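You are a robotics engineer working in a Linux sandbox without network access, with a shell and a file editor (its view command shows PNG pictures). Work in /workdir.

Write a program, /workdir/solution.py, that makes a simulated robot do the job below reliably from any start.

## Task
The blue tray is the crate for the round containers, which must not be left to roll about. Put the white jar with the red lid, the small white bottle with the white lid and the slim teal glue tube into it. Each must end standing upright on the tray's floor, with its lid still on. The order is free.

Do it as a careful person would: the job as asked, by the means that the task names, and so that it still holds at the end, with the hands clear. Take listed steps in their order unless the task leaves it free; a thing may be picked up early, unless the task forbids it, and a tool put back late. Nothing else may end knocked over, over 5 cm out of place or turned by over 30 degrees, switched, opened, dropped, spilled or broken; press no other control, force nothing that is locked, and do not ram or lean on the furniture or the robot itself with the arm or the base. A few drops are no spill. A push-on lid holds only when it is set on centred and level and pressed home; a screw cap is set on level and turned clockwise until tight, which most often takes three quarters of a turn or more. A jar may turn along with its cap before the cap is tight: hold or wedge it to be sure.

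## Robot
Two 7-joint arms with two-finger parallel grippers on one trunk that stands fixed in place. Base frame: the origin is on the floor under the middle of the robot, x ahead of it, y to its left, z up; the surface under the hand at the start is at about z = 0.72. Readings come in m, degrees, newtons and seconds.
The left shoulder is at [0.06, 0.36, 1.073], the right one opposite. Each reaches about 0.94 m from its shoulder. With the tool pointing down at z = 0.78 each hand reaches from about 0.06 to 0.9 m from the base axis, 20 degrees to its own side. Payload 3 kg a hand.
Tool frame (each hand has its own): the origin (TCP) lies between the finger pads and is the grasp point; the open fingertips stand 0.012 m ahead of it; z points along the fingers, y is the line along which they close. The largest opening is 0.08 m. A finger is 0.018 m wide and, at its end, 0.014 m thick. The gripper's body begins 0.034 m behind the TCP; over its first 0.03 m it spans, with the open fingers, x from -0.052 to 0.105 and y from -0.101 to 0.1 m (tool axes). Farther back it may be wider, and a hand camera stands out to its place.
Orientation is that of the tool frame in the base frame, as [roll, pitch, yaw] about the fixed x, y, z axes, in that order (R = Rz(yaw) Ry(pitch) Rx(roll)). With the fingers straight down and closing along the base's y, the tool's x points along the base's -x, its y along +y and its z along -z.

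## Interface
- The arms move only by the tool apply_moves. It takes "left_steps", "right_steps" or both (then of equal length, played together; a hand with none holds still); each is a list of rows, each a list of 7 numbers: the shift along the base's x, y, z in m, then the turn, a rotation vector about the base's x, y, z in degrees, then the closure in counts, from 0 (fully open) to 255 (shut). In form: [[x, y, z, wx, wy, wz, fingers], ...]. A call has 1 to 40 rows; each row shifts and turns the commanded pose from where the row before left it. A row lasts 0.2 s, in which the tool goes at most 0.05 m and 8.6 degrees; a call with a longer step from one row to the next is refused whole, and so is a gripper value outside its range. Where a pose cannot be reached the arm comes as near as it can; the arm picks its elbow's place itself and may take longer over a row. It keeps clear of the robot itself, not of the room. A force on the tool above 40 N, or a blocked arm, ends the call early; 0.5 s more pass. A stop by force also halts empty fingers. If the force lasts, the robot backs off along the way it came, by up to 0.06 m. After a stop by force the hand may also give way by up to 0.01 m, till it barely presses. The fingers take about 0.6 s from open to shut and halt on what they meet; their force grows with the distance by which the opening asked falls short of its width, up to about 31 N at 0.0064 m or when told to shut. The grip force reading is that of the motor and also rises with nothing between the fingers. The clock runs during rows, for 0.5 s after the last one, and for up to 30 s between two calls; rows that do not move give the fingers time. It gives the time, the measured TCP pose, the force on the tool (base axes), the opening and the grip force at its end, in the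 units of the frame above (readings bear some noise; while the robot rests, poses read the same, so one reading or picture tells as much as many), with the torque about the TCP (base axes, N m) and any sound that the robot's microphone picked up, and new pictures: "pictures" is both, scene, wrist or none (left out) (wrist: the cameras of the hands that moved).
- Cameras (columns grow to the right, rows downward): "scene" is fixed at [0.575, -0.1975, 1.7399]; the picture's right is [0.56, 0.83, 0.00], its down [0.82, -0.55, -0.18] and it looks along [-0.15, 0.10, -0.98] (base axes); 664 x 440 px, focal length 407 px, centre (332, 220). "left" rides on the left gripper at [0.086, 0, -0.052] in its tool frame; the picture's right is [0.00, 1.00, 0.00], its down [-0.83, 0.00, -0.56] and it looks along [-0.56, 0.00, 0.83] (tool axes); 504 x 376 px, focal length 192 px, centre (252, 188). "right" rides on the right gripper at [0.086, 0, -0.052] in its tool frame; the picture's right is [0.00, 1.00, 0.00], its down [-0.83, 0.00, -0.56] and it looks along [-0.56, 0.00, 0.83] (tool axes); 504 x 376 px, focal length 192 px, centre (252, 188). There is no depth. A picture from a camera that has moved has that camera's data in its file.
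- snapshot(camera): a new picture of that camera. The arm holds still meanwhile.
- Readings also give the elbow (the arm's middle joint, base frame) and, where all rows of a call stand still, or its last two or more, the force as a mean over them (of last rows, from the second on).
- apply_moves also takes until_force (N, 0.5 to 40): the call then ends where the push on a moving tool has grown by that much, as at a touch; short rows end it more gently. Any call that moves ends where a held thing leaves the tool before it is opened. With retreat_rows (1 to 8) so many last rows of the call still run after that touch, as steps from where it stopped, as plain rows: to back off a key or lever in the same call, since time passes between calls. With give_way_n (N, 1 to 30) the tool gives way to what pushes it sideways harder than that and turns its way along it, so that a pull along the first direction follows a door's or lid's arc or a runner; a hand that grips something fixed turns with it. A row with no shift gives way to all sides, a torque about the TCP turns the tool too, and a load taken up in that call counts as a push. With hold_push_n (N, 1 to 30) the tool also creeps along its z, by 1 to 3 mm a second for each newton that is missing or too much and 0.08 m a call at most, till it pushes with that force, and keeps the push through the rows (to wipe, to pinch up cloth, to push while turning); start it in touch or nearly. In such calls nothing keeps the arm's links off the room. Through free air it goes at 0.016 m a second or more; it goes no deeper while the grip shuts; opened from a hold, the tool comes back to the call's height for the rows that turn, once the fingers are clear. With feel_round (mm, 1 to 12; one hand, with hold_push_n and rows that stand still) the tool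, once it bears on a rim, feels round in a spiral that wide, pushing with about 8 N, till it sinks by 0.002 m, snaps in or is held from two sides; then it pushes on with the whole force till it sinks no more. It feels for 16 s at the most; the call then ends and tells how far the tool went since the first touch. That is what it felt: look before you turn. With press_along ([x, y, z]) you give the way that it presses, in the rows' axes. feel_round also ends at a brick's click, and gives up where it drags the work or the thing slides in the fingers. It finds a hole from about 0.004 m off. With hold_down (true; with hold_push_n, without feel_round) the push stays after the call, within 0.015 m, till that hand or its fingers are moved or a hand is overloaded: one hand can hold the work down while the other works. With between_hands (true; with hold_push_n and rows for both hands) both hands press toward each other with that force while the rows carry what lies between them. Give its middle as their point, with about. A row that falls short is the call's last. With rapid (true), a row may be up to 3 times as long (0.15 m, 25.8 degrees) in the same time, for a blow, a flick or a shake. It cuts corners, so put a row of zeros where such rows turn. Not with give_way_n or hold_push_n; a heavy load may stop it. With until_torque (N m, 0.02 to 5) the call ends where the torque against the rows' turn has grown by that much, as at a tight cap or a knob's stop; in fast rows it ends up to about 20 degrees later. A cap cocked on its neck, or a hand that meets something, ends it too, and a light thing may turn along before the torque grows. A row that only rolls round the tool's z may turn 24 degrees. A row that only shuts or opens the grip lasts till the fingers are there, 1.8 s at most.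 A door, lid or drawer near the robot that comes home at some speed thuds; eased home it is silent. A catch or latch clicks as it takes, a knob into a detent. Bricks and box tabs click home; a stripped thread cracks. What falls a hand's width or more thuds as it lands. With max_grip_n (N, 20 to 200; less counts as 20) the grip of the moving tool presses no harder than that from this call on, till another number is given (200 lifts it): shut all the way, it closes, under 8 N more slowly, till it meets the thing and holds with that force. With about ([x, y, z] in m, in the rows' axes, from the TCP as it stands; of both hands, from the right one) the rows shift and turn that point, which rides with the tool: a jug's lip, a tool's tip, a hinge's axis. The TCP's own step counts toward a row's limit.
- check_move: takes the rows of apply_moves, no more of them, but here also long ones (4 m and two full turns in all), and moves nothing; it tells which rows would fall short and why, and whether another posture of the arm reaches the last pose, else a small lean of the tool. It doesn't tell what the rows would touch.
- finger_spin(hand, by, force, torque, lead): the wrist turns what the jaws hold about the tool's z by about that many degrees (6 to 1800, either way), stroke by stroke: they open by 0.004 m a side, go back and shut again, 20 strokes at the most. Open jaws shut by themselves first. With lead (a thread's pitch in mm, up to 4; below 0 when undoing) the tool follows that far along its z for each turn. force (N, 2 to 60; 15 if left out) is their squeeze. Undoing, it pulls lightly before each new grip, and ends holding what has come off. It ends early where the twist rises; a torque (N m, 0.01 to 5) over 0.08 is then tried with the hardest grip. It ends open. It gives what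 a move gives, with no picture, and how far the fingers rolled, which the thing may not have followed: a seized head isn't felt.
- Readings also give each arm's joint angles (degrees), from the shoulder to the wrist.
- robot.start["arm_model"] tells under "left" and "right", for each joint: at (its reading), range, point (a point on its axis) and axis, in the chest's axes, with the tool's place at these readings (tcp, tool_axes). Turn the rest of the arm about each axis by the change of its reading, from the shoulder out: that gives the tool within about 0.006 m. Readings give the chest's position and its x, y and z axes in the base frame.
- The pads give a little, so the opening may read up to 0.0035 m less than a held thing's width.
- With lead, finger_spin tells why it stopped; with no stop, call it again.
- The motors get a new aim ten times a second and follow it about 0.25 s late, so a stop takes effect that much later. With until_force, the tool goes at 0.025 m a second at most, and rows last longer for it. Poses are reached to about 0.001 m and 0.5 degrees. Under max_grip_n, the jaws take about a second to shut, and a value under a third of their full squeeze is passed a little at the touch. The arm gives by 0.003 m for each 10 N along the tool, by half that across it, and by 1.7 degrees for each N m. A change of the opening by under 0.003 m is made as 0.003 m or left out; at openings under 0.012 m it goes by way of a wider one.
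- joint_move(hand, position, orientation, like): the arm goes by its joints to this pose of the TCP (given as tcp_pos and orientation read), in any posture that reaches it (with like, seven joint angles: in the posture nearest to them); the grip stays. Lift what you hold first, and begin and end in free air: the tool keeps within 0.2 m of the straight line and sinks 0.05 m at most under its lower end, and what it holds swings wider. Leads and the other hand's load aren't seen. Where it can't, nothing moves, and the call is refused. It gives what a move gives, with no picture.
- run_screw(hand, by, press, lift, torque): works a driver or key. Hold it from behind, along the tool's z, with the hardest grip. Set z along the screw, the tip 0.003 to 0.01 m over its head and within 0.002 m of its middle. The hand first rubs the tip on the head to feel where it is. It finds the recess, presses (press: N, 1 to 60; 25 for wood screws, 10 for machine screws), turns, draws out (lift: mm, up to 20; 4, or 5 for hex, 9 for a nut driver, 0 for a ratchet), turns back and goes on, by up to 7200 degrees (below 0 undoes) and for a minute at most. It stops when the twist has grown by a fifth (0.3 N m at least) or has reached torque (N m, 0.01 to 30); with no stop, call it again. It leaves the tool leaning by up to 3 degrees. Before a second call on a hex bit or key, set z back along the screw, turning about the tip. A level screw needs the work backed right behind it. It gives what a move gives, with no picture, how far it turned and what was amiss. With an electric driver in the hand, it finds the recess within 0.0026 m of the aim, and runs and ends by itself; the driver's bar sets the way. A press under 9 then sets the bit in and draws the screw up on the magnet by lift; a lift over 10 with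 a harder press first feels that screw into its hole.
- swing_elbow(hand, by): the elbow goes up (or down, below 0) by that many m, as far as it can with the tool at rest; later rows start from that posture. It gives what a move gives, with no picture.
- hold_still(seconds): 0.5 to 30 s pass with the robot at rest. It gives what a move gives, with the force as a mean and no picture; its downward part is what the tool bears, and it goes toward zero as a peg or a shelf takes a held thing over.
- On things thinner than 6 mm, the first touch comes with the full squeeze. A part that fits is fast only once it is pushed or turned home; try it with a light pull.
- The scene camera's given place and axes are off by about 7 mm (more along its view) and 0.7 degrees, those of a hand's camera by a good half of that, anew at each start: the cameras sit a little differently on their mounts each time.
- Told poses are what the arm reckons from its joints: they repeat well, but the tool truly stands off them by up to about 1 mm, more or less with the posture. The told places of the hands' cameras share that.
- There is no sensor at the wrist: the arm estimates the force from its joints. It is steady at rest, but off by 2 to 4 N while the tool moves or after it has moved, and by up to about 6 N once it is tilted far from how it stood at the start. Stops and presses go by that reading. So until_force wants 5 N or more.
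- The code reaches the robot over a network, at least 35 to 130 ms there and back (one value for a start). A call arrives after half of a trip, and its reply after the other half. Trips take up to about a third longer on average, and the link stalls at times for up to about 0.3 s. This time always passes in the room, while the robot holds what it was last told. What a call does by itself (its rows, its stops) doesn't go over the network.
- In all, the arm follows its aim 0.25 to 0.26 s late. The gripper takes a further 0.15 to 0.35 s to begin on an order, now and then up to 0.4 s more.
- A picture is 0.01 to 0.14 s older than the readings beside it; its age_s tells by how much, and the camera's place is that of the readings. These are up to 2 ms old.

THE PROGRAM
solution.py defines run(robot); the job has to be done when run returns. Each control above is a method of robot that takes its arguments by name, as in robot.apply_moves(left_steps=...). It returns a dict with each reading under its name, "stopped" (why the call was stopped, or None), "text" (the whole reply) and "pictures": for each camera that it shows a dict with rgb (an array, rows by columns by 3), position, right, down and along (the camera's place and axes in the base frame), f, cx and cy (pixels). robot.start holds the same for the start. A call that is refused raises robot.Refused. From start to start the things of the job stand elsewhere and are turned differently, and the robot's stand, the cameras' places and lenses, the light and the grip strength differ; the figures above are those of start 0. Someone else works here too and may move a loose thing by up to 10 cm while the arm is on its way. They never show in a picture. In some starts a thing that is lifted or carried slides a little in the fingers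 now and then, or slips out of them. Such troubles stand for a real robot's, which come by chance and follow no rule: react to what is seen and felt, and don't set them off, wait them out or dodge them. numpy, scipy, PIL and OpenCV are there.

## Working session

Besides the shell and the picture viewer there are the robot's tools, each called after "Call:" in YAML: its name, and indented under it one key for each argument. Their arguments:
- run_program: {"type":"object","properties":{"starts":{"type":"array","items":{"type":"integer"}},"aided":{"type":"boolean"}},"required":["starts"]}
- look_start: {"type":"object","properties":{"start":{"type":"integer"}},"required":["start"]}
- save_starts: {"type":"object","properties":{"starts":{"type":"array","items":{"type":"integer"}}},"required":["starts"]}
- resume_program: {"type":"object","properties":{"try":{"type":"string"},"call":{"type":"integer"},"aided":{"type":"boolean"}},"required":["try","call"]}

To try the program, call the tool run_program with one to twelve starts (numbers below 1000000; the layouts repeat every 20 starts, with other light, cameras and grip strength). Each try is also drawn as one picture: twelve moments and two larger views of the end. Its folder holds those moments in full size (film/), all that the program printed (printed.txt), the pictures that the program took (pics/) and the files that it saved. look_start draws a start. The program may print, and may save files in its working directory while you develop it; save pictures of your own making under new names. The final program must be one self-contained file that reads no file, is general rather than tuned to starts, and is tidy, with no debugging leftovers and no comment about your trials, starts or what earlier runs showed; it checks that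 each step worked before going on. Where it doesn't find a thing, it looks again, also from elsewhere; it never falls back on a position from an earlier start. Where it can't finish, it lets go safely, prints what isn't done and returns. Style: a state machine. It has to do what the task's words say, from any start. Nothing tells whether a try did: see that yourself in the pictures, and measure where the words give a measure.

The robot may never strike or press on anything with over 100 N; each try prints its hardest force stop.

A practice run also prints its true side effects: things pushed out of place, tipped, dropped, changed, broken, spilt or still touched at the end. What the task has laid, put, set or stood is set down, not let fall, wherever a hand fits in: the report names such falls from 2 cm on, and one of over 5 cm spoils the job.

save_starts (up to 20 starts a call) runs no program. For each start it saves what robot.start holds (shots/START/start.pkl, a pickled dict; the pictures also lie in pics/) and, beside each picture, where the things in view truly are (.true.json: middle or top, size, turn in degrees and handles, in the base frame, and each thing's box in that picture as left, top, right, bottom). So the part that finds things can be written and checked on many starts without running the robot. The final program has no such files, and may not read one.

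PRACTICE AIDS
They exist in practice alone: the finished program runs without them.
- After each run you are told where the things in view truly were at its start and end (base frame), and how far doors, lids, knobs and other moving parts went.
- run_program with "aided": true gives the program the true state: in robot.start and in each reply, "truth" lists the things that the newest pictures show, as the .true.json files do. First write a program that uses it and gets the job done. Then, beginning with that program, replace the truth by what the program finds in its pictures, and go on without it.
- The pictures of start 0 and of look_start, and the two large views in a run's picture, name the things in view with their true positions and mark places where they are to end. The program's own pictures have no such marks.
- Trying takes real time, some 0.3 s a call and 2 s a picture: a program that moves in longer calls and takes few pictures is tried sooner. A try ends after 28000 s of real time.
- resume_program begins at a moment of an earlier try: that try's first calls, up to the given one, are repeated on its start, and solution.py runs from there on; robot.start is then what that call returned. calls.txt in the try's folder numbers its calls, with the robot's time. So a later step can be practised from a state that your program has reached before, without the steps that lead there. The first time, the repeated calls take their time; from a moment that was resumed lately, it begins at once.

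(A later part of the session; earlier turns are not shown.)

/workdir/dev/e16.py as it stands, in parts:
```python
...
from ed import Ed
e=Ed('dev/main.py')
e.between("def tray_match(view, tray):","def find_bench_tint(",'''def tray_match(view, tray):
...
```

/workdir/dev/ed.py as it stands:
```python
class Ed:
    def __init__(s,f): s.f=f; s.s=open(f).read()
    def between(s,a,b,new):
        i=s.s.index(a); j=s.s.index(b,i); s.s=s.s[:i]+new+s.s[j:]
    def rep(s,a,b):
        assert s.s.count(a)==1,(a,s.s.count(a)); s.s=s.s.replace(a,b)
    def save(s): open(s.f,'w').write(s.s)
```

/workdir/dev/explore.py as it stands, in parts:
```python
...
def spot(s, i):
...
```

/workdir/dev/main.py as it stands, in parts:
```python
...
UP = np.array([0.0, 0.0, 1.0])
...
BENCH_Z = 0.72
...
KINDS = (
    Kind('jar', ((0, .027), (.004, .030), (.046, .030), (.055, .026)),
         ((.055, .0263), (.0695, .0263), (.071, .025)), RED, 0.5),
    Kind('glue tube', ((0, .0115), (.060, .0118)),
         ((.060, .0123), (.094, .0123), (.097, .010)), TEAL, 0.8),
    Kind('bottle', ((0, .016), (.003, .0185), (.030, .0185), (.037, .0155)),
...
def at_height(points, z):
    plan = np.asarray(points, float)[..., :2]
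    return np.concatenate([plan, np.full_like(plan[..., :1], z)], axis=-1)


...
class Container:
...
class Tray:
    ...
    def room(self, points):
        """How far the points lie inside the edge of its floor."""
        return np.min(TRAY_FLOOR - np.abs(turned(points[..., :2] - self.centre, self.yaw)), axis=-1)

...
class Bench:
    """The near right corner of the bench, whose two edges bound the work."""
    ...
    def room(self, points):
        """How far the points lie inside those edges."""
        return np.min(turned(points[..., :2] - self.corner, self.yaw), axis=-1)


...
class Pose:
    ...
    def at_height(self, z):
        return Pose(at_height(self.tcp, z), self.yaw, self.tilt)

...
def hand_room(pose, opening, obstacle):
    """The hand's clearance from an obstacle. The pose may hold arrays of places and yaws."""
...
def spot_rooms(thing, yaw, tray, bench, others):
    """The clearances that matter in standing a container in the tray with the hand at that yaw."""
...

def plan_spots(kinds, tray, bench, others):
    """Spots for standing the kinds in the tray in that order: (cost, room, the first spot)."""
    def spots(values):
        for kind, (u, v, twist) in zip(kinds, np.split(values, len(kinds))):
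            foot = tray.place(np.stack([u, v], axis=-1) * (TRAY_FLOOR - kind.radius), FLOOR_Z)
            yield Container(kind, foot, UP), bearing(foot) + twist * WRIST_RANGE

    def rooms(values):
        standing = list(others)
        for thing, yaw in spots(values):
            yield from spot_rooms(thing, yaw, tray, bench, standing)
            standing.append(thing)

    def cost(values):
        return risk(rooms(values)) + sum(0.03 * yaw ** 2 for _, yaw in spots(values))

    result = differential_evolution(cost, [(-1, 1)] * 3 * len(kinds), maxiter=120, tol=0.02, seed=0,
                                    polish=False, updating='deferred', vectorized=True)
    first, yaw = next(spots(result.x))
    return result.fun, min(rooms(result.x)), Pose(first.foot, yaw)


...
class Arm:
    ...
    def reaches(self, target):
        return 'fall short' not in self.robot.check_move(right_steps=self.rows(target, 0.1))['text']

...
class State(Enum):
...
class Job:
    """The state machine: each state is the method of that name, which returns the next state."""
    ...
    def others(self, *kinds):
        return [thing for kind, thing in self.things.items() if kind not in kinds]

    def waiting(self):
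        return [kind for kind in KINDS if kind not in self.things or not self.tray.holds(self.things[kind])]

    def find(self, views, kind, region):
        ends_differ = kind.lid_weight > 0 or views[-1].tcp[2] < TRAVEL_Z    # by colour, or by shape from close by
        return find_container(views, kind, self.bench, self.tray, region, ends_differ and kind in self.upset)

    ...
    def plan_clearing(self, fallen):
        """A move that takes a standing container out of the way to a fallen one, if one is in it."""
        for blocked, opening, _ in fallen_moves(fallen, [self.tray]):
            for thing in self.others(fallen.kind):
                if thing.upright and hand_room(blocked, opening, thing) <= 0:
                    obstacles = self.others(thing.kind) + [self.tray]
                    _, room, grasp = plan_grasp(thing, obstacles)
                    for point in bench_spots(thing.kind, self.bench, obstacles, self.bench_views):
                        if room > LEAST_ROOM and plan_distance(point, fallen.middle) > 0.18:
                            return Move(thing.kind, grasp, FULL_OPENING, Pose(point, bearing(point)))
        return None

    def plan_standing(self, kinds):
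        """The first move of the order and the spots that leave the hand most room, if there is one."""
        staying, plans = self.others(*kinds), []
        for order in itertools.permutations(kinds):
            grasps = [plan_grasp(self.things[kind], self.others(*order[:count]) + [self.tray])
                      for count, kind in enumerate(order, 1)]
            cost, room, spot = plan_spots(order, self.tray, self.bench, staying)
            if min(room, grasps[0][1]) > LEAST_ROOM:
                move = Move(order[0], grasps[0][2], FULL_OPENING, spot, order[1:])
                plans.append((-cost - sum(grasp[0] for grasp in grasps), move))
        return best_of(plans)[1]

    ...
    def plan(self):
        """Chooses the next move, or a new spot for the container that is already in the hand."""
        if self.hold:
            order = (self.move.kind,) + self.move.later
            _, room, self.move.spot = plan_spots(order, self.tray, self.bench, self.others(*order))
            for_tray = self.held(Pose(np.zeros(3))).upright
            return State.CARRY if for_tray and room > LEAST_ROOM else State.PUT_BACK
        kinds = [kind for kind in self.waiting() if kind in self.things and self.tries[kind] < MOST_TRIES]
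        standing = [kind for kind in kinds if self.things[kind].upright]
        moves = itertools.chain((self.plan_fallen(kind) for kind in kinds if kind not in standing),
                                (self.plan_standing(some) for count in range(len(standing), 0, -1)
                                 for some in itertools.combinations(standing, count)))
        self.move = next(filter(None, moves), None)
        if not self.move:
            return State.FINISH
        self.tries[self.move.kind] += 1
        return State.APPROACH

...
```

Call:
run_program:
  starts: [76,77,78,79,80]
  aided: true

```text
start 76: the program ran to its end; ended at 310 s after 159 calls; force stops 0; side effects: none; picture: runs/017_start76/film.png
truly, at the start (base frame, m): bead pot middle [0.481, 0.187, 0.754], turned -90.0 degrees; sorting tray top [0.84, -0.134, 0.724], turned 175.0 degrees; pill bottle middle [0.481, 0.037, 0.745], turned -90.0 degrees; glue stick middle [0.425, -0.11, 0.768], turned -133.0 degrees; bead pot lid middle [0.481, 0.187, 0.785], turned -90.0 degrees; clip box middle [0.655, 0.278, 0.733], turned -10.0 degrees; kitchen scale tare button middle [0.664, 0.08, 0.739], slid to -0.0 (shut 0.0, open 0.002); kitchen scale middle [0.75, 0.135, 0.729], turned -90.0 degrees; pill bottle lid middle [0.481, 0.037, 0.767], turned -90.0 degrees; long toy block middle [0.68, 0.36, 0.735], turned -65.0 degrees; checker board middle [0.825, 0.35, 0.725], turned -86.0 degrees; CAL button middle [0.972, 0.23, 0.771], slid to -0.0 (shut 0.0, open 0.002); CLR button middle [0.972, 0.18, 0.771], slid to -0.0 (shut 0.0, open 0.002); SCAN button middle [0.972, 0.28, 0.771], slid to -0.0 (shut 0.0, open 0.002)
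truly, at the end (base frame, m): bead pot middle [0.824, -0.194, 0.758], turned -3.0 degrees; sorting tray top [0.84, -0.134, 0.724], turned 175.0 degrees; pill bottle middle [0.802, -0.123, 0.749], turned -147.0 degrees; glue stick middle [0.788, -0.061, 0.772], turned 169.0 degrees
truly, parts that move: kitchen scale tare button slides from 0 (shut) to 2 (open) mm: -0 at the start, -0 to -0 on the way, -0 at the end; CAL button slides from 0 (shut) to 2 (open) mm: -0 at the start, -0 to -0 on the way, -0 at the end; CLR button slides from 0 (shut) to 2 (open) mm: -0 at the start, -0 to -0 on the way, -0 at the end; SCAN button slides from 0 (shut) to 2 (open) mm: -0 at the start, -0 to -0 on the way, -0 at the end; console power switch turns from -22 (shut) to 22 (open) degrees: -22 at the start, -22 to -22 on the way, -22 at the end
grasp was interrupted: the bottle is not between the fingers
Done: all three containers stand in the tray.

start 77: the program ran to its end; ended at 304 s after 157 calls; force stops 0; side effects: none; picture: runs/017_start77/film.png
truly, at the start (base frame, m): bead pot middle [0.381, 0.137, 0.754], turned -90.0 degrees; sorting tray top [0.605, -0.189, 0.724], turned 176.0 degrees; pill bottle middle [0.381, -0.013, 0.745], turned -90.0 degrees; glue stick middle [0.451, -0.183, 0.768], turned 25.0 degrees; bead pot lid middle [0.381, 0.137, 0.785], turned -90.0 degrees; pill bottle lid middle [0.381, -0.013, 0.767], turned -90.0 degrees; kitchen scale tare button middle [0.564, 0.03, 0.739], slid to -0.0 (shut 0.0, open 0.002); kitchen scale middle [0.65, 0.085, 0.729], turned -90.0 degrees; sorting tray middle [0.605, -0.189, 0.74], turned 176.0 degrees; clip box middle [0.555, 0.228, 0.733], turned -10.0 degrees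; long toy block middle [0.58, 0.31, 0.735], turned -65.0 degrees; checker board middle [0.725, 0.3, 0.725], turned -86.0 degrees; console power switch middle [0.881, 0.055, 0.792], turned to -22.0 degrees (shut -22.0, open 22.0); CLR button middle [0.872, 0.13, 0.771], slid to -0.0 (shut 0.0, open 0.002)
truly, at the end (base frame, m): bead pot middle [0.582, -0.236, 0.758], turned -44.0 degrees; sorting tray top [0.605, -0.189, 0.724], turned 176.0 degrees; pill bottle middle [0.634, -0.166, 0.749], turned -146.0 degrees; glue stick middle [0.569, -0.124, 0.772], turned -20.0 degrees; bead pot lid middle [0.582, -0.236, 0.789], turned -44.0 degrees; pill bottle lid middle [0.634, -0.166, 0.771], turned -146.0 degrees; sorting tray middle [0.605, -0.189, 0.74], turned 176.0 degrees
truly, parts that move: kitchen scale tare button slides from 0 (shut) to 2 (open) mm: -0 at the start, -0 to -0 on the way, -0 at the end; console power switch turns from -22 (shut) to 22 (open) degrees: -22 at the start, -22 to -22 on the way, -22 at the end; CLR button slides from 0 (shut) to 2 (open) mm: -0 at the start, -0 to -0 on the way, -0 at the end; CAL button slides from 0 (shut) to 2 (open) mm: -0 at the start, -0 to -0 on the way, -0 at the end
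grasp was interrupted: the hand met something on the way down
Done: all three containers stand in the tray.

start 78: the program ran to its end; ended at 299 s after 161 calls; force stops 0; side effects: none; picture: runs/017_start78/film.png
truly, at the start (base frame, m): bead pot middle [0.381, 0.137, 0.754], turned -90.0 degrees; sorting tray top [0.647, -0.192, 0.724], turned -86.0 degrees; pill bottle middle [0.381, -0.013, 0.745], turned -90.0 degrees; glue stick middle [0.411, -0.145, 0.768], turned -177.0 degrees; clip box middle [0.555, 0.228, 0.733], turned -10.0 degrees; kitchen scale middle [0.65, 0.085, 0.729], turned -90.0 degrees; long toy block middle [0.58, 0.31, 0.735], turned -65.0 degrees; kitchen scale tare button middle [0.564, 0.03, 0.739], slid to -0.0 (shut 0.0, open 0.002); checker board middle [0.725, 0.3, 0.725], turned -86.0 degrees; bead pot lid middle [0.381, 0.137, 0.785], turned -90.0 degrees; CAL button middle [0.872, 0.18, 0.771], slid to -0.0 (shut 0.0, open 0.002); SCAN button middle [0.872, 0.23, 0.771], slid to -0.0 (shut 0.0, open 0.002); CLR button middle [0.872, 0.13, 0.771], slid to -0.0 (shut 0.0, open 0.002); console power switch middle [0.881, 0.055, 0.792], turned to -22.0 degrees (shut -22.0, open 22.0); pill bottle lid middle [0.381, -0.013, 0.767], turned -90.0 degrees; sorting tray middle [0.647, -0.192, 0.74], turned -86.0 degrees
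truly, at the end (base frame, m): bead pot middle [0.704, -0.188, 0.758], turned -81.0 degrees; sorting tray top [0.647, -0.192, 0.724], turned -86.0 degrees; pill bottle middle [0.577, -0.208, 0.749], turned -43.0 degrees; glue stick middle [0.626, -0.162, 0.772], turned -173.0 degrees; pill bottle lid middle [0.577, -0.208, 0.771], turned -43.0 degrees; bead pot lid middle [0.704, -0.188, 0.789], turned -81.0 degrees; sorting tray middle [0.647, -0.192, 0.74], turned -86.0 degrees
truly, parts that move: kitchen scale tare button slides from 0 (shut) to 2 (open) mm: -0 at the start, -0 to -0 on the way, -0 at the end; CAL button slides from 0 (shut) to 2 (open) mm: -0 at the start, -0 to -0 on the way, -0 at the end; SCAN button slides from 0 (shut) to 2 (open) mm: -0 at the start, -0 to -0 on the way, -0 at the end; CLR button slides from 0 (shut) to 2 (open) mm: -0 at the start, -0 to -0 on the way, -0 at the end; console power switch turns from -22 (shut) to 22 (open) degrees: -22 at the start, -22 to -22 on the way, -22 at the end
grasp was interrupted: the jar is not between the fingers
Done: all three containers stand in the tray.

start 79: the program ran to its end; ended at 296 s after 157 calls; force stops 0; side effects: none; picture: runs/017_start79/film.png
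truly, at the start (base frame, m): bead pot middle [0.481, 0.187, 0.754], turned -90.0 degrees; sorting tray top [0.723, -0.145, 0.724], turned 2.0 degrees; pill bottle middle [0.481, 0.037, 0.745], turned -90.0 degrees; glue stick middle [0.511, -0.151, 0.768], turned -102.0 degrees; bead pot lid middle [0.481, 0.187, 0.785], turned -90.0 degrees; pill bottle lid middle [0.481, 0.037, 0.767], turned -90.0 degrees; kitchen scale tare button middle [0.664, 0.08, 0.739], slid to -0.0 (shut 0.0, open 0.002); clip box middle [0.655, 0.278, 0.733], turned -10.0 degrees; kitchen scale middle [0.75, 0.135, 0.729], turned -90.0 degrees; long toy block middle [0.68, 0.36, 0.735], turned -65.0 degrees; sorting tray middle [0.723, -0.145, 0.74], turned 2.0 degrees; checker board middle [0.825, 0.35, 0.725], turned -86.0 degrees
truly, at the end (base frame, m): bead pot middle [0.753, -0.133, 0.758], turned -93.0 degrees; sorting tray top [0.723, -0.145, 0.724], turned 2.0 degrees; pill bottle middle [0.689, -0.175, 0.749], turned -153.0 degrees; glue stick middle [0.677, -0.085, 0.772], turned -140.0 degrees; pill bottle lid middle [0.689, -0.175, 0.771], turned -153.0 degrees
truly, parts that move: kitchen scale tare button slides from 0 (shut) to 2 (open) mm: -0 at the start, -0 to -0 on the way, -0 at the end; console power switch turns from -22 (shut) to 22 (open) degrees: -22 at the start, -22 to -22 on the way, -22 at the end; CLR button slides from 0 (shut) to 2 (open) mm: -0 at the start, -0 to -0 on the way, -0 at the end; CAL button slides from 0 (shut) to 2 (open) mm: -0 at the start, -0 to -0 on the way, -0 at the end
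grasp was interrupted: the bottle is not between the fingers
Done: all three containers stand in the tray.

start 80: the program ran to its end; ended at 287 s after 159 calls; force stops 0; side effects: none; picture: runs/017_start80/film.png
truly, at the start (base frame, m): bead pot middle [0.431, 0.087, 0.754], turned -90.0 degrees; sorting tray top [0.621, -0.219, 0.724], turned -68.0 degrees; pill bottle middle [0.431, -0.063, 0.745], turned -90.0 degrees; glue stick middle [0.302, -0.222, 0.768], turned 74.0 degrees; bead pot lid middle [0.431, 0.087, 0.785], turned -90.0 degrees; pill bottle lid middle [0.431, -0.063, 0.767], turned -90.0 degrees; kitchen scale tare button middle [0.614, -0.02, 0.739], slid to -0.0 (shut 0.0, open 0.002); clip box middle [0.605, 0.178, 0.733], turned -10.0 degrees; kitchen scale middle [0.7, 0.035, 0.729], turned -90.0 degrees; long toy block middle [0.63, 0.26, 0.735], turned -65.0 degrees; sorting tray middle [0.621, -0.219, 0.74], turned -68.0 degrees; checker board middle [0.775, 0.25, 0.725], turned -86.0 degrees
truly, at the end (base frame, m): bead pot middle [0.672, -0.194, 0.758], turned -90.0 degrees; sorting tray top [0.621, -0.219, 0.724], turned -68.0 degrees; pill bottle middle [0.556, -0.248, 0.749], turned -30.0 degrees; glue stick middle [0.593, -0.197, 0.772], turned 100.0 degrees; pill bottle lid middle [0.556, -0.248, 0.771], turned -30.0 degrees; bead pot lid middle [0.672, -0.194, 0.789], turned -90.0 degrees; sorting tray middle [0.621, -0.219, 0.74], turned -68.0 degrees
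truly, parts that move: kitchen scale tare button slides from 0 (shut) to 2 (open) mm: -0 at the start, -0 to -0 on the way, -0 at the end; CLR button slides from 0 (shut) to 2 (open) mm: -0 at the start, -0 to -0 on the way, -0 at the end; CAL button slides from 0 (shut) to 2 (open) mm: -0 at the start, -0 to -0 on the way, -0 at the end; console power switch turns from -22 (shut) to 22 (open) degrees: -22 at the start, -22 to -22 on the way, -22 at the end
grasp was interrupted: the bottle is not between the fingers
Done: all three containers stand in the tray.
```

```bash
cd /workdir && python - <<'E'
import sys; sys.path.insert(0,'dev')
from ed import Ed
e=Ed('dev/main.py')
e.rep('''                if thing.upright and hand_room(blocked, opening, thing) <= 0:
''','''                if thing.upright and hand_room(blocked, opening, thing) <= 0 and self.arm.reaches(blocked):
''')
e.save()
E
cat > dev/t21.py <<'E'
import glob,re,sys,pickle
import numpy as np
seen={}
for f in sorted(glob.glob('runs/0*/out.txt')):
    s=int(re.search(r'start(\d+)',f)[1])%20; t=open(f).read()
    b=re.search(r'bench Bench\(corner=array\(\[(.*?)\]\), yaw=(?:np.float64\()?([-\d.e]+)',t); tr=re.search(r'truth (\[\(.*)',t[t.find('PLAN')-900:])
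    if b and tr and s not in seen:
        T={a:np.array(c) for a,c,_ in eval(tr[1])}
        if len(T)==4:
            seen[s]=1; j=T['bead'][:2]
            print(s,j,'corner',np.round(np.array(eval(b[1]))-j,3),round(float(b[2]),2),'glue',np.round(T['glue'][:2]-j,3),'tray',np.round(T['sort'][:2]-j,3))
E
python dev/t21.py; nproc
```

```text
0 [0.431 0.087] corner [-0.148 -0.431] 0.03 glue [-0.129 -0.309] tray [ 0.19  -0.306]
4 [0.431 0.137] corner [-0.149 -0.426] 0.0 glue [-0.026 -0.104] tray [ 0.16  -0.313]
16 [0.481 0.187] corner [-0.153 -0.427] 0.0 glue [-0.056 -0.297] tray [ 0.359 -0.321]
1 [0.381 0.087] corner [-0.172 -0.429] 0.01 glue [ 0.066 -0.091] tray [ 0.244 -0.29 ]
2 [0.481 0.187] corner [-0.147 -0.43 ] 0.05 glue [ 0.057 -0.119] tray [ 0.189 -0.31 ]
3 [0.481 0.087] corner [-0.153 -0.428] 0.01 glue [ 0.096 -0.205] tray [ 0.324 -0.331]
5 [0.431 0.137] corner [-0.149 -0.426] 0.0 glue [-0.083 -0.272] tray [ 0.355 -0.29 ]
6 [0.481 0.137] corner [-0.152 -0.425] -0.01 glue [-0.033 -0.385] tray [ 0.288 -0.312]
7 [0.481 0.187] corner [-0.156 -0.425] -0.0 glue [-0.095 -0.354] tray [ 0.324 -0.316]
8 [0.431 0.087] corner [-0.153 -0.432] -0.0 glue [-0.047 -0.132] tray [ 0.254 -0.292]
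9 [0.431 0.137] corner [-0.148 -0.425] 0.0 glue [-0.014 -0.203] tray [ 0.161 -0.306]
10 [0.431 0.137] corner [-0.149 -0.428] 0.0 glue [-0.041 -0.285] tray [ 0.165 -0.29 ]
11 [0.381 0.137] corner [-0.147 -0.421] -0.0 glue [-0.004 -0.206] tray [ 0.323 -0.33 ]
12 [0.431 0.137] corner [-0.154 -0.424] -0.01 glue [-0.041 -0.354] tray [ 0.304 -0.324]
13 [0.431 0.187] corner [-0.146 -0.437] 0.08 glue [-0.11  -0.148] tray [ 0.185 -0.303]
14 [0.381 0.137] corner [-0.149 -0.424] -0.01 glue [-0.064 -0.355] tray [ 0.341 -0.284]
15 [0.381 0.187] corner [-0.176 -0.425] 0.0 glue [-0.057 -0.168] tray [ 0.277 -0.321]
17 [0.381 0.137] corner [-0.147 -0.429] 0.0 glue [ 0.07 -0.32] tray [ 0.224 -0.326]
18 [0.381 0.137] corner [-0.148 -0.425] 0.0 glue [ 0.03  -0.282] tray [ 0.266 -0.329]
19 [0.481 0.187] corner [-0.149 -0.426] 0.01 glue [ 0.03  -0.338] tray [ 0.242 -0.332]
2
```

```bash
cd /workdir && cat > dev/t22.py <<'E'
import sys,time; sys.path.insert(0,'dev')
from main import *
J,G,B=KINDS
rng=np.random.default_rng(int(sys.argv[1])); t0=time.time(); n=0; worst=[]
class R: start={}
while time.time()-t0<480:
    j=np.array([rng.choice([.381,.431,.481]),rng.choice([.087,.137,.187])])
    tray=Tray(j+(rng.uniform(.15,.37),rng.uniform(-.34,-.28)),rng.integers(2)*np.pi/2+rng.uniform(-.4,.4))
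    g=j+(rng.uniform(-.13,.11),rng.uniform(-.39,.1))
    b=j+(0,-.15)
    if tray.room(g)>-0.045 or np.linalg.norm(g-j)<.062 or np.linalg.norm(g-b)<.048 or tray.room(b)>-0.05: continue
    job=Job(R); job.tray=tray; job.bench=Bench(j+(-.15,-.426),0.)
    job.things={k:Container(k,at_height(p,BENCH_Z),UP) for k,p in ((J,j),(G,g),(B,b))}
    n+=1; rooms=[]
    while job.waiting():
        if job.plan() is not State.APPROACH:
            print('FAIL',np.round(j,3),np.round(g-j,3),np.round(tray.centre-j,3),round(np.degrees(tray.yaw)),[k.name for k in job.waiting()],flush=True); break
        m=job.move; th=Container(m.kind,m.spot.tcp,UP)
        rooms.append(min(min(hand_room(m.grasp,m.opening,o) for o in job.others(m.kind)+[tray]),min(spot_rooms(th,m.spot.yaw,tray,job.bench,job.others(m.kind)))))
        job.things[m.kind]=th
    worst.append(min(rooms,default=0))
print(n,np.round(np.percentile(worst,[0,2,10,50])*1000,1))
E
(OMP_NUM_THREADS=1 python dev/t22.py 1 > dev/o1.txt & OMP_NUM_THREADS=1 python dev/t22.py 2 > dev/o2.txt; wait); cat dev/o1.txt dev/o2.txt
```

```text
294 [-12.3   8.8  15.7  19.9]
298 [-12.3  -7.3  14.8  20.1]
```

```bash
cd /workdir && python - <<'E'
import sys; sys.path.insert(0,'dev')
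from ed import Ed
e=Ed('dev/main.py')
e.rep('''def plan_spots(kinds, tray, bench, others):
    """Spots for standing the kinds in the tray in that order: (cost, room, the first spot)."""
''','''def plan_spots(kinds, tray, bench, things):
    """Spots for standing the kinds in the tray in that order: (cost, room, the first spot)."""
''')
e.rep('''        standing = list(others)
        for thing, yaw in spots(values):
            yield from spot_rooms(thing, yaw, tray, bench, standing)
            standing.append(thing)
''','''        layout = dict(things)
        for thing, yaw in spots(values):
            layout.pop(thing.kind, None)
            yield from spot_rooms(thing, yaw, tray, bench, list(layout.values()))
            layout[thing.kind] = thing
''')
e.rep('''        staying, plans = self.others(*kinds), []
''','''        plans = []
''')
e.rep('plan_spots(order, self.tray, self.bench, staying)','plan_spots(order, self.tray, self.bench, self.things)')
e.rep('plan_spots(order, self.tray, self.bench, self.others(*order))','plan_spots(order, self.tray, self.bench, self.things)')
e.save()
E
sed -i 's/<480/<400/' dev/t22.py; (OMP_NUM_THREADS=1 python dev/t22.py 1 > dev/o1.txt & OMP_NUM_THREADS=1 python dev/t22.py 2 > dev/o2.txt; wait); cat dev/o1.txt dev/o2.txt
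```

```text
193 [ 9.  10.9 15.8 20.6]
199 [ 9.  11.5 15.8 20.3]
```

```bash
cd /workdir && cp dev/main.py solution.py && python -m pyflakes solution.py 2>&1 | head; awk 'length>116' solution.py | wc -l
```

```text
python3.13: No module named pyflakes
0
```

Call:
run_program:
  starts: [110,111,112,113,114,115,116,117,118,119,120,121]
  aided: false

```text
start 110: the program ran to its end; ended at 171 s after 99 calls; force stops 0; side effects: none; picture: runs/018_start110/film.png
truly, at the start (base frame, m): bead pot middle [0.431, 0.137, 0.754], turned -90.0 degrees; sorting tray top [0.596, -0.153, 0.724], turned -172.0 degrees; pill bottle middle [0.431, -0.013, 0.745], turned -90.0 degrees; glue stick middle [0.39, -0.148, 0.768], turned -37.0 degrees; kitchen scale middle [0.7, 0.085, 0.729], turned -90.0 degrees; kitchen scale tare button middle [0.614, 0.03, 0.739], slid to -0.0 (shut 0.0, open 0.002); clip box middle [0.605, 0.228, 0.733], turned -10.0 degrees; long toy block middle [0.63, 0.31, 0.735], turned -65.0 degrees; bead pot lid middle [0.431, 0.137, 0.785], turned -90.0 degrees; console power switch middle [0.931, 0.055, 0.792], turned to -22.0 degrees (shut -22.0, open 22.0); CLR button middle [0.922, 0.13, 0.771], slid to -0.0 (shut 0.0, open 0.002); CAL button middle [0.922, 0.18, 0.771], slid to -0.0 (shut 0.0, open 0.002); checker board middle [0.775, 0.3, 0.725], turned -86.0 degrees; SCAN button middle [0.922, 0.23, 0.771], slid to -0.0 (shut 0.0, open 0.002); sorting tray middle [0.596, -0.153, 0.74], turned -172.0 degrees; pill bottle lid middle [0.431, -0.013, 0.767], turned -90.0 degrees
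truly, at the end (base frame, m): bead pot middle [0.577, -0.098, 0.758], turned -148.0 degrees; sorting tray top [0.596, -0.153, 0.724], turned -172.0 degrees; pill bottle middle [0.626, -0.167, 0.749], turned -77.0 degrees; glue stick middle [0.564, -0.219, 0.772], turned 7.0 degrees; bead pot lid middle [0.577, -0.098, 0.789], turned -148.0 degrees; pill bottle lid middle [0.626, -0.167, 0.771], turned -77.0 degrees; sorting tray middle [0.596, -0.153, 0.74], turned -172.0 degrees
truly, parts that move: kitchen scale tare button slides from 0 (shut) to 2 (open) mm: -0 at the start, -0 to -0 on the way, -0 at the end; console power switch turns from -22 (shut) to 22 (open) degrees: -22 at the start, -22 to -22 on the way, -22 at the end; CLR button slides from 0 (shut) to 2 (open) mm: -0 at the start, -0 to -0 on the way, -0 at the end; CAL button slides from 0 (shut) to 2 (open) mm: -0 at the start, -0 to -0 on the way, -0 at the end; SCAN button slides from 0 (shut) to 2 (open) mm: -0 at the start, -0 to -0 on the way, -0 at the end
Done: all three containers stand in the tray.

start 111: the program ran to its end; ended at 353 s after 202 calls; force stops 0; side effects: none; picture: runs/018_start111/film.png
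truly, at the start (base frame, m): bead pot middle [0.381, 0.137, 0.754], turned -90.0 degrees; sorting tray top [0.704, -0.193, 0.724], turned 4.0 degrees; pill bottle middle [0.381, -0.013, 0.745], turned -90.0 degrees; glue stick middle [0.377, -0.069, 0.768], turned -168.0 degrees; kitchen scale middle [0.65, 0.085, 0.729], turned -90.0 degrees; kitchen scale tare button middle [0.564, 0.03, 0.739], slid to -0.0 (shut 0.0, open 0.002); clip box middle [0.555, 0.228, 0.733], turned -10.0 degrees; bead pot lid middle [0.381, 0.137, 0.785], turned -90.0 degrees; long toy block middle [0.58, 0.31, 0.735], turned -65.0 degrees; pill bottle lid middle [0.381, -0.013, 0.767], turned -90.0 degrees; checker board middle [0.725, 0.3, 0.725], turned -86.0 degrees; CLR button middle [0.872, 0.13, 0.771], slid to -0.0 (shut 0.0, open 0.002); CAL button middle [0.872, 0.18, 0.771], slid to -0.0 (shut 0.0, open 0.002); SCAN button middle [0.872, 0.23, 0.771], slid to -0.0 (shut 0.0, open 0.002); sorting tray middle [0.704, -0.193, 0.74], turned 4.0 degrees; camera console cord middle [0.879, -0.099, 0.727]
truly, at the end (base frame, m): bead pot middle [0.733, -0.16, 0.758], turned -82.0 degrees; sorting tray top [0.704, -0.193, 0.724], turned 4.0 degrees; pill bottle middle [0.675, -0.244, 0.749], turned -27.0 degrees; glue stick middle [0.65, -0.144, 0.772], turned -107.0 degrees; pill bottle lid middle [0.675, -0.244, 0.771], turned -27.0 degrees; bead pot lid middle [0.733, -0.16, 0.789], turned -82.0 degrees
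truly, parts that move: kitchen scale tare button slides from 0 (shut) to 2 (open) mm: -0 at the start, -0 to -0 on the way, -0 at the end; CLR button slides from 0 (shut) to 2 (open) mm: -0 at the start, -0 to -0 on the way, -0 at the end; CAL button slides from 0 (shut) to 2 (open) mm: -0 at the start, -0 to -0 on the way, -0 at the end; SCAN button slides from 0 (shut) to 2 (open) mm: -0 at the start, -0 to -0 on the way, -0 at the end; console power switch turns from -22 (shut) to 22 (open) degrees: -22 at the start, -22 to -22 on the way, -22 at the end
lift was interrupted: stopped in row 6 (right hand): the held thing left the tool; the commanded pose is now the measured one
Done: all three containers stand in the tray.

start 112: the program ran to its end; ended at 178 s after 99 calls; force stops 0; side effects: none; picture: runs/018_start112/film.png
truly, at the start (base frame, m): bead pot middle [0.431, 0.137, 0.754], turned -90.0 degrees; sorting tray top [0.735, -0.187, 0.724], turned -175.0 degrees; pill bottle middle [0.431, -0.013, 0.745], turned -90.0 degrees; glue stick middle [0.39, -0.217, 0.768], turned -85.0 degrees; kitchen scale middle [0.7, 0.085, 0.729], turned -90.0 degrees; kitchen scale tare button middle [0.614, 0.03, 0.739], slid to -0.0 (shut 0.0, open 0.002); clip box middle [0.605, 0.228, 0.733], turned -10.0 degrees; bead pot lid middle [0.431, 0.137, 0.785], turned -90.0 degrees; long toy block middle [0.63, 0.31, 0.735], turned -65.0 degrees; pill bottle lid middle [0.431, -0.013, 0.767], turned -90.0 degrees; checker board middle [0.775, 0.3, 0.725], turned -86.0 degrees; console power switch middle [0.931, 0.055, 0.792], turned to -22.0 degrees (shut -22.0, open 22.0); CLR button middle [0.922, 0.13, 0.771], slid to -0.0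 (shut 0.0, open 0.002); CAL button middle [0.922, 0.18, 0.771], slid to -0.0 (shut 0.0, open 0.002); SCAN button middle [0.922, 0.23, 0.771], slid to -0.0 (shut 0.0, open 0.002); sorting tray middle [0.735, -0.187, 0.74], turned -175.0 degrees
truly, at the end (base frame, m): bead pot middle [0.714, -0.224, 0.758], turned -52.0 degrees; sorting tray top [0.735, -0.187, 0.724], turned -175.0 degrees; pill bottle middle [0.766, -0.156, 0.749], turned -143.0 degrees; glue stick middle [0.688, -0.124, 0.772], turned -135.0 degrees; bead pot lid middle [0.714, -0.224, 0.789], turned -52.0 degrees
truly, parts that move: kitchen scale tare button slides from 0 (shut) to 2 (open) mm: -0 at the start, -0 to -0 on the way, -0 at the end; console power switch turns from -22 (shut) to 22 (open) degrees: -22 at the start, -22 to -22 on the way, -22 at the end; CLR button slides from 0 (shut) to 2 (open) mm: -0 at the start, -0 to -0 on the way, -0 at the end; CAL button slides from 0 (shut) to 2 (open) mm: -0 at the start, -0 to -0 on the way, -0 at the end; SCAN button slides from 0 (shut) to 2 (open) mm: -0 at the start, -0 to -0 on the way, -0 at the end
Done: all three containers stand in the tray.

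start 113: the program ran to its end; ended at 176 s after 99 calls; force stops 0; side effects: none; picture: runs/018_start113/film.png
truly, at the start (base frame, m): bead pot middle [0.431, 0.187, 0.754], turned -90.0 degrees; sorting tray top [0.616, -0.116, 0.724], turned -177.0 degrees; pill bottle middle [0.431, 0.037, 0.745], turned -90.0 degrees; glue stick middle [0.321, 0.039, 0.768], turned 62.0 degrees; bead pot lid middle [0.431, 0.187, 0.785], turned -90.0 degrees; clip box middle [0.605, 0.278, 0.733], turned -10.0 degrees; pill bottle lid middle [0.431, 0.037, 0.767], turned -90.0 degrees; long toy block middle [0.63, 0.36, 0.735], turned -65.0 degrees; kitchen scale tare button middle [0.614, 0.08, 0.739], slid to -0.0 (shut 0.0, open 0.002); sorting tray middle [0.616, -0.116, 0.74], turned -177.0 degrees; kitchen scale middle [0.7, 0.135, 0.729], turned -90.0 degrees; checker board middle [0.775, 0.35, 0.725], turned -86.0 degrees; camera console plug middle [0.943, -0.135, 0.786], turned -90.0 degrees
truly, at the end (base frame, m): bead pot middle [0.643, -0.081, 0.758], turned -85.0 degrees; sorting tray top [0.616, -0.116, 0.724], turned -177.0 degrees; pill bottle middle [0.612, -0.184, 0.749], turned 13.0 degrees; glue stick middle [0.564, -0.063, 0.772], turned 52.0 degrees; pill bottle lid middle [0.612, -0.184, 0.771], turned 13.0 degrees; bead pot lid middle [0.643, -0.081, 0.789], turned -85.0 degrees; sorting tray middle [0.616, -0.116, 0.74], turned -177.0 degrees
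truly, parts that move: kitchen scale tare button slides from 0 (shut) to 2 (open) mm: -0 at the start, -0 to -0 on the way, -0 at the end; CLR button slides from 0 (shut) to 2 (open) mm: -0 at the start, -0 to -0 on the way, -0 at the end; CAL button slides from 0 (shut) to 2 (open) mm: -0 at the start, -0 to -0 on the way, -0 at the end; console power switch turns from -22 (shut) to 22 (open) degrees: -22 at the start, -22 to -22 on the way, -22 at the end
Done: all three containers stand in the tray.

start 114: the program ran to its end; ended at 182 s after 99 calls; force stops 0; side effects: none; picture: runs/018_start114/film.png
truly, at the start (base frame, m): bead pot middle [0.381, 0.137, 0.754], turned -90.0 degrees; sorting tray top [0.722, -0.147, 0.724], turned 2.0 degrees; pill bottle middle [0.381, -0.013, 0.745], turned -90.0 degrees; glue stick middle [0.317, -0.218, 0.768], turned -15.0 degrees; clip box middle [0.555, 0.228, 0.733], turned -10.0 degrees; long toy block middle [0.58, 0.31, 0.735], turned -65.0 degrees; checker board middle [0.725, 0.3, 0.725], turned -86.0 degrees; kitchen scale middle [0.65, 0.085, 0.729], turned -90.0 degrees; SCAN button middle [0.872, 0.23, 0.771], slid to -0.0 (shut 0.0, open 0.002); kitchen scale tare button middle [0.564, 0.03, 0.739], slid to -0.0 (shut 0.0, open 0.002); CAL button middle [0.872, 0.18, 0.771], slid to -0.0 (shut 0.0, open 0.002); CLR button middle [0.872, 0.13, 0.771], slid to -0.0 (shut 0.0, open 0.002); bead pot lid middle [0.381, 0.137, 0.785], turned -90.0 degrees; console power switch middle [0.881, 0.055, 0.792], turned to -22.0 degrees (shut -22.0, open 22.0); pill bottle lid middle [0.381, -0.013, 0.767], turned -90.0 degrees; sorting tray middle [0.722, -0.147, 0.74], turned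 2.0 degrees
truly, at the end (base frame, m): bead pot middle [0.697, -0.109, 0.758], turned -126.0 degrees; sorting tray top [0.722, -0.147, 0.724], turned 2.0 degrees; pill bottle middle [0.747, -0.176, 0.749], turned -148.0 degrees; glue stick middle [0.678, -0.216, 0.772], turned 36.0 degrees; bead pot lid middle [0.697, -0.109, 0.789], turned -126.0 degrees
truly, parts that move: SCAN button slides from 0 (shut) to 2 (open) mm: -0 at the start, -0 to -0 on the way, -0 at the end; kitchen scale tare button slides from 0 (shut) to 2 (open) mm: -0 at the start, -0 to -0 on the way, -0 at the end; CAL button slides from 0 (shut) to 2 (open) mm: -0 at the start, -0 to -0 on the way, -0 at the end; CLR button slides from 0 (shut) to 2 (open) mm: -0 at the start, -0 to -0 on the way, -0 at the end; console power switch turns from -22 (shut) to 22 (open) degrees: -22 at the start, -22 to -22 on the way, -22 at the end
Done: all three containers stand in the tray.

start 115: the program ran to its end; ended at 184 s after 99 calls; force stops 0; side effects: none; picture: runs/018_start115/film.png
truly, at the start (base frame, m): bead pot middle [0.381, 0.187, 0.754], turned -90.0 degrees; sorting tray top [0.658, -0.134, 0.724], turned 177.0 degrees; pill bottle middle [0.381, 0.037, 0.745], turned -90.0 degrees; glue stick middle [0.324, 0.019, 0.768], turned 25.0 degrees; clip box middle [0.555, 0.278, 0.733], turned -10.0 degrees; long toy block middle [0.58, 0.36, 0.735], turned -65.0 degrees; bead pot lid middle [0.381, 0.187, 0.785], turned -90.0 degrees; sorting tray middle [0.658, -0.134, 0.74], turned 177.0 degrees; kitchen scale middle [0.65, 0.135, 0.729], turned -90.0 degrees; kitchen scale tare button middle [0.564, 0.08, 0.739], slid to -0.0 (shut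 0.0, open 0.002); checker board middle [0.725, 0.35, 0.725], turned -86.0 degrees; pill bottle lid middle [0.381, 0.037, 0.767], turned -90.0 degrees; camera console plug middle [0.893, -0.135, 0.786], turned -90.0 degrees; CAL button middle [0.872, 0.23, 0.771], slid to -0.0 (shut 0.0, open 0.002); SCAN button middle [0.872, 0.28, 0.771], slid to -0.0 (shut 0.0, open 0.002); CLR button middle [0.872, 0.18, 0.771], slid to -0.0 (shut 0.0, open 0.002)
truly, at the end (base frame, m): bead pot middle [0.685, -0.101, 0.758], turned -90.0 degrees; sorting tray top [0.658, -0.134, 0.724], turned 177.0 degrees; pill bottle middle [0.644, -0.2, 0.749], turned -7.0 degrees; glue stick middle [0.609, -0.084, 0.772], turned 2.0 degrees; pill bottle lid middle [0.644, -0.2, 0.771], turned -7.0 degrees; bead pot lid middle [0.685, -0.101, 0.789], turned -90.0 degrees; sorting tray middle [0.658, -0.134, 0.74], turned 177.0 degrees; long toy block middle [0.58, 0.36, 0.735], turned -65.0 degrees
truly, parts that move: kitchen scale tare button slides from 0 (shut) to 2 (open) mm: -0 at the start, -0 to -0 on the way, -0 at the end; CAL button slides from 0 (shut) to 2 (open) mm: -0 at the start, -0 to -0 on the way, -0 at the end; SCAN button slides from 0 (shut) to 2 (open) mm: -0 at the start, -0 to -0 on the way, -0 at the end; CLR button slides from 0 (shut) to 2 (open) mm: -0 at the start, -0 to -0 on the way, -0 at the end; console power switch turns from -22 (shut) to 22 (open) degrees: -22 at the start, -22 to -22 on the way, -22 at the end
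Done: all three containers stand in the tray.

start 116: the program ran to its end; ended at 383 s after 214 calls; force stops 0; side effects: none; picture: runs/018_start116/film.png
truly, at the start (base frame, m): bead pot middle [0.481, 0.187, 0.754], turned -90.0 degrees; sorting tray top [0.84, -0.134, 0.724], turned 175.0 degrees; pill bottle middle [0.481, 0.037, 0.745], turned -90.0 degrees; glue stick middle [0.425, -0.11, 0.768], turned -133.0 degrees; bead pot lid middle [0.481, 0.187, 0.785], turned -90.0 degrees; pill bottle lid middle [0.481, 0.037, 0.767], turned -90.0 degrees; kitchen scale tare button middle [0.664, 0.08, 0.739], slid to -0.0 (shut 0.0, open 0.002); clip box middle [0.655, 0.278, 0.733], turned -10.0 degrees; kitchen scale middle [0.75, 0.135, 0.729], turned -90.0 degrees; long toy block middle [0.68, 0.36, 0.735], turned -65.0 degrees
truly, at the end (base frame, m): bead pot middle [0.824, -0.192, 0.758], turned -11.0 degrees; sorting tray top [0.84, -0.134, 0.724], turned 175.0 degrees; pill bottle middle [0.801, -0.12, 0.749], turned -177.0 degrees; glue stick middle [0.787, -0.061, 0.772], turned -49.0 degrees
truly, parts that move: kitchen scale tare button slides from 0 (shut) to 2 (open) mm: -0 at the start, -0 to -0 on the way, -0 at the end; console power switch turns from -22 (shut) to 22 (open) degrees: -22 at the start, -22 to -22 on the way, -22 at the end; CLR button slides from 0 (shut) to 2 (open) mm: -0 at the start, -0 to -0 on the way, -0 at the end; CAL button slides from 0 (shut) to 2 (open) mm: -0 at the start, -0 to -0 on the way, -0 at the end; SCAN button slides from 0 (shut) to 2 (open) mm: -0 at the start, -0 to -0 on the way, -0 at the end
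carry was interrupted: stopped in row 7 (right hand): the held thing left the tool; the commanded pose is now the measured one
carry was interrupted: stopped in row 15 (right hand): the held thing left the tool; the commanded pose is now the measured one
lift was interrupted: stopped in row 4 (right hand): the held thing left the tool; the commanded pose is now the measured one
Done: all three containers stand in the tray.

start 117: the program ran to its end; ended at 34 s after 24 calls; force stops 0; side effects: none; picture: runs/018_start117/film.png
truly, at the start (base frame, m): bead pot middle [0.381, 0.137, 0.754], turned -90.0 degrees; sorting tray top [0.605, -0.189, 0.724], turned 176.0 degrees; pill bottle middle [0.381, -0.013, 0.745], turned -90.0 degrees; glue stick middle [0.451, -0.183, 0.768], turned 25.0 degrees; clip box middle [0.555, 0.228, 0.733], turned -10.0 degrees; kitchen scale middle [0.65, 0.085, 0.729], turned -90.0 degrees; long toy block middle [0.58, 0.31, 0.735], turned -65.0 degrees; kitchen scale tare button middle [0.564, 0.03, 0.739], slid to -0.0 (shut 0.0, open 0.002); sorting tray middle [0.605, -0.189, 0.74], turned 176.0 degrees; checker board middle [0.725, 0.3, 0.725], turned -86.0 degrees; bead pot lid middle [0.381, 0.137, 0.785], turned -90.0 degrees; CAL button middle [0.872, 0.18, 0.771], slid to -0.0 (shut 0.0, open 0.002); SCAN button middle [0.872, 0.23, 0.771], slid to -0.0 (shut 0.0, open 0.002); CLR button middle [0.872, 0.13, 0.771], slid to -0.0 (shut 0.0, open 0.002); pill bottle lid middle [0.381, -0.013, 0.767], turned -90.0 degrees
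truly, at the end (base frame, m): bead pot middle [0.381, 0.137, 0.754], turned -90.0 degrees; sorting tray top [0.605, -0.189, 0.724], turned 176.0 degrees; pill bottle middle [0.381, -0.013, 0.745], turned -90.0 degrees; glue stick middle [0.451, -0.183, 0.768], turned 25.0 degrees; sorting tray middle [0.605, -0.189, 0.74], turned 176.0 degrees; pill bottle lid middle [0.381, -0.013, 0.767], turned -90.0 degrees
truly, parts that move: kitchen scale tare button slides from 0 (shut) to 2 (open) mm: -0 at the start, -0 to -0 on the way, -0 at the end; CAL button slides from 0 (shut) to 2 (open) mm: -0 at the start, -0 to -0 on the way, -0 at the end; SCAN button slides from 0 (shut) to 2 (open) mm: -0 at the start, -0 to -0 on the way, -0 at the end; CLR button slides from 0 (shut) to 2 (open) mm: -0 at the start, -0 to -0 on the way, -0 at the end
The blue tray was not found.
Not done: the jar was not seen standing in the tray.
Not done: the glue tube was not seen standing in the tray.
Not done: the bottle was not seen standing in the tray.

start 118: the program ran to its end; ended at 187 s after 99 calls; force stops 0; side effects: none; picture: runs/018_start118/film.png
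truly, at the start (base frame, m): bead pot middle [0.381, 0.137, 0.754], turned -90.0 degrees; sorting tray top [0.647, -0.192, 0.724], turned -86.0 degrees; pill bottle middle [0.381, -0.013, 0.745], turned -90.0 degrees; glue stick middle [0.411, -0.145, 0.768], turned -177.0 degrees; kitchen scale middle [0.65, 0.085, 0.729], turned -90.0 degrees; kitchen scale tare button middle [0.564, 0.03, 0.739], slid to -0.0 (shut 0.0, open 0.002); CLR button middle [0.872, 0.13, 0.771], slid to -0.0 (shut 0.0, open 0.002); console power switch middle [0.881, 0.055, 0.792], turned to -22.0 degrees (shut -22.0, open 22.0); CAL button middle [0.872, 0.18, 0.771], slid to -0.0 (shut 0.0, open 0.002); clip box middle [0.555, 0.228, 0.733], turned -10.0 degrees; SCAN button middle [0.872, 0.23, 0.771], slid to -0.0 (shut 0.0, open 0.002); checker board middle [0.725, 0.3, 0.725], turned -86.0 degrees; long toy block middle [0.58, 0.31, 0.735], turned -65.0 degrees; bead pot lid middle [0.381, 0.137, 0.785], turned -90.0 degrees; camera console cord middle [0.879, -0.099, 0.727]; sorting tray middle [0.647, -0.192, 0.74], turned -86.0 degrees
truly, at the end (base frame, m): bead pot middle [0.702, -0.188, 0.758], turned -88.0 degrees; sorting tray top [0.647, -0.192, 0.724], turned -86.0 degrees; pill bottle middle [0.575, -0.194, 0.749], turned -50.0 degrees; glue stick middle [0.631, -0.223, 0.772], turned -177.0 degrees; pill bottle lid middle [0.575, -0.194, 0.771], turned -50.0 degrees; bead pot lid middle [0.702, -0.188, 0.789], turned -88.0 degrees; sorting tray middle [0.647, -0.192, 0.74], turned -86.0 degrees
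truly, parts that move: kitchen scale tare button slides from 0 (shut) to 2 (open) mm: -0 at the start, -0 to -0 on the way, -0 at the end; CLR button slides from 0 (shut) to 2 (open) mm: -0 at the start, -0 to -0 on the way, -0 at the end; console power switch turns from -22 (shut) to 22 (open) degrees: -22 at the start, -22 to -22 on the way, -22 at the end; CAL button slides from 0 (shut) to 2 (open) mm: -0 at the start, -0 to -0 on the way, -0 at the end; SCAN button slides from 0 (shut) to 2 (open) mm: -0 at the start, -0 to -0 on the way, -0 at the end
Done: all three containers stand in the tray.

start 119: the program ran to its end; ended at 173 s after 99 calls; force stops 0; side effects: none; picture: runs/018_start119/film.png
truly, at the start (base frame, m): bead pot middle [0.481, 0.187, 0.754], turned -90.0 degrees; sorting tray top [0.723, -0.145, 0.724], turned 2.0 degrees; pill bottle middle [0.481, 0.037, 0.745], turned -90.0 degrees; glue stick middle [0.511, -0.151, 0.768], turned -102.0 degrees; bead pot lid middle [0.481, 0.187, 0.785], turned -90.0 degrees; clip box middle [0.655, 0.278, 0.733], turned -10.0 degrees; pill bottle lid middle [0.481, 0.037, 0.767], turned -90.0 degrees; long toy block middle [0.68, 0.36, 0.735], turned -65.0 degrees; kitchen scale tare button middle [0.664, 0.08, 0.739], slid to -0.0 (shut 0.0, open 0.002); sorting tray middle [0.723, -0.145, 0.74], turned 2.0 degrees; kitchen scale middle [0.75, 0.135, 0.729], turned -90.0 degrees; checker board middle [0.825, 0.35, 0.725], turned -86.0 degrees
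truly, at the end (base frame, m): bead pot middle [0.702, -0.188, 0.758], turned -49.0 degrees; sorting tray top [0.723, -0.145, 0.724], turned 2.0 degrees; pill bottle middle [0.749, -0.116, 0.749], turned -154.0 degrees; glue stick middle [0.68, -0.082, 0.772], turned -155.0 degrees; bead pot lid middle [0.702, -0.188, 0.789], turned -49.0 degrees
truly, parts that move: kitchen scale tare button slides from 0 (shut) to 2 (open) mm: -0 at the start, -0 to -0 on the way, -0 at the end; CLR button slides from 0 (shut) to 2 (open) mm: -0 at the start, -0 to -0 on the way, -0 at the end; CAL button slides from 0 (shut) to 2 (open) mm: -0 at the start, -0 to -0 on the way, -0 at the end; console power switch turns from -22 (shut) to 22 (open) degrees: -22 at the start, -22 to -22 on the way, -22 at the end
Done: all three containers stand in the tray.

start 120: the program ran to its end; ended at 170 s after 99 calls; force stops 0; side effects: none; picture: runs/018_start120/film.png
truly, at the start (base frame, m): bead pot middle [0.431, 0.087, 0.754], turned -90.0 degrees; sorting tray top [0.621, -0.219, 0.724], turned -68.0 degrees; pill bottle middle [0.431, -0.063, 0.745], turned -90.0 degrees; glue stick middle [0.302, -0.222, 0.768], turned 74.0 degrees; bead pot lid middle [0.431, 0.087, 0.785], turned -90.0 degrees; pill bottle lid middle [0.431, -0.063, 0.767], turned -90.0 degrees; kitchen scale tare button middle [0.614, -0.02, 0.739], slid to -0.0 (shut 0.0, open 0.002); clip box middle [0.605, 0.178, 0.733], turned -10.0 degrees; sorting tray middle [0.621, -0.219, 0.74], turned -68.0 degrees; kitchen scale middle [0.7, 0.035, 0.729], turned -90.0 degrees; long toy block middle [0.63, 0.26, 0.735], turned -65.0 degrees
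truly, at the end (base frame, m): bead pot middle [0.668, -0.202, 0.758], turned -91.0 degrees; sorting tray top [0.621, -0.219, 0.724], turned -68.0 degrees; pill bottle middle [0.556, -0.248, 0.749], turned -38.0 degrees; glue stick middle [0.59, -0.193, 0.772], turned 98.0 degrees; pill bottle lid middle [0.556, -0.248, 0.771], turned -38.0 degrees; bead pot lid middle [0.668, -0.202, 0.789], turned -91.0 degrees; sorting tray middle [0.621, -0.219, 0.74], turned -68.0 degrees
truly, parts that move: kitchen scale tare button slides from 0 (shut) to 2 (open) mm: -0 at the start, -0 to -0 on the way, -0 at the end; CLR button slides from 0 (shut) to 2 (open) mm: -0 at the start, -0 to -0 on the way, -0 at the end; CAL button slides from 0 (shut) to 2 (open) mm: -0 at the start, -0 to -0 on the way, -0 at the end
Done: all three containers stand in the tray.

start 121: the program ran to its end; ended at 171 s after 99 calls; force stops 0; side effects: none; picture: runs/018_start121/film.png
truly, at the start (base frame, m): bead pot middle [0.381, 0.087, 0.754], turned -90.0 degrees; sorting tray top [0.625, -0.203, 0.724], turned -99.0 degrees; pill bottle middle [0.381, -0.063, 0.745], turned -90.0 degrees; glue stick middle [0.447, -0.004, 0.768], turned -18.0 degrees; bead pot lid middle [0.381, 0.087, 0.785], turned -90.0 degrees; pill bottle lid middle [0.381, -0.063, 0.767], turned -90.0 degrees; kitchen scale tare button middle [0.564, -0.02, 0.739], slid to -0.0 (shut 0.0, open 0.002); clip box middle [0.555, 0.178, 0.733], turned -10.0 degrees; kitchen scale middle [0.65, 0.035, 0.729], turned -90.0 degrees; long toy block middle [0.58, 0.26, 0.735], turned -65.0 degrees; sorting tray middle [0.625, -0.203, 0.74], turned -99.0 degrees; checker board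 middle [0.725, 0.25, 0.725], turned -86.0 degrees; CLR button middle [0.872, 0.08, 0.771], slid to -0.0 (shut 0.0, open 0.002); console power switch middle [0.881, 0.005, 0.792], turned to -22.0 degrees (shut -22.0, open 22.0); CAL button middle [0.872, 0.13, 0.771], slid to -0.0 (shut 0.0, open 0.002); SCAN button middle [0.872, 0.18, 0.771], slid to -0.0 (shut 0.0, open 0.002)
truly, at the end (base frame, m): bead pot middle [0.679, -0.211, 0.758], turned -45.0 degrees; sorting tray top [0.625, -0.203, 0.724], turned -99.0 degrees; pill bottle middle [0.552, -0.196, 0.749], turned -121.0 degrees; glue stick middle [0.611, -0.171, 0.772], turned -28.0 degrees; pill bottle lid middle [0.552, -0.196, 0.771], turned -121.0 degrees; bead pot lid middle [0.679, -0.211, 0.789], turned -45.0 degrees; sorting tray middle [0.625, -0.203, 0.74], turned -99.0 degrees; kitchen scale tare button middle [0.564, -0.02, 0.739], slid to -0.0 (shut 0.0, open 0.002)
truly, parts that move: kitchen scale tare button slides from 0 (shut) to 2 (open) mm: -0 at the start, -0 to -0 on the way, -0 at the end; CLR button slides from 0 (shut) to 2 (open) mm: -0 at the start, -0 to -0 on the way, -0 at the end; console power switch turns from -22 (shut) to 22 (open) degrees: -22 at the start, -22 to -22 on the way, -22 at the end; CAL button slides from 0 (shut) to 2 (open) mm: -0 at the start, -0 to -0 on the way, -0 at the end; SCAN button slides from 0 (shut) to 2 (open) mm: -0 at the start, -0 to -0 on the way, -0 at the end
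Done: all three containers stand in the tray.
```

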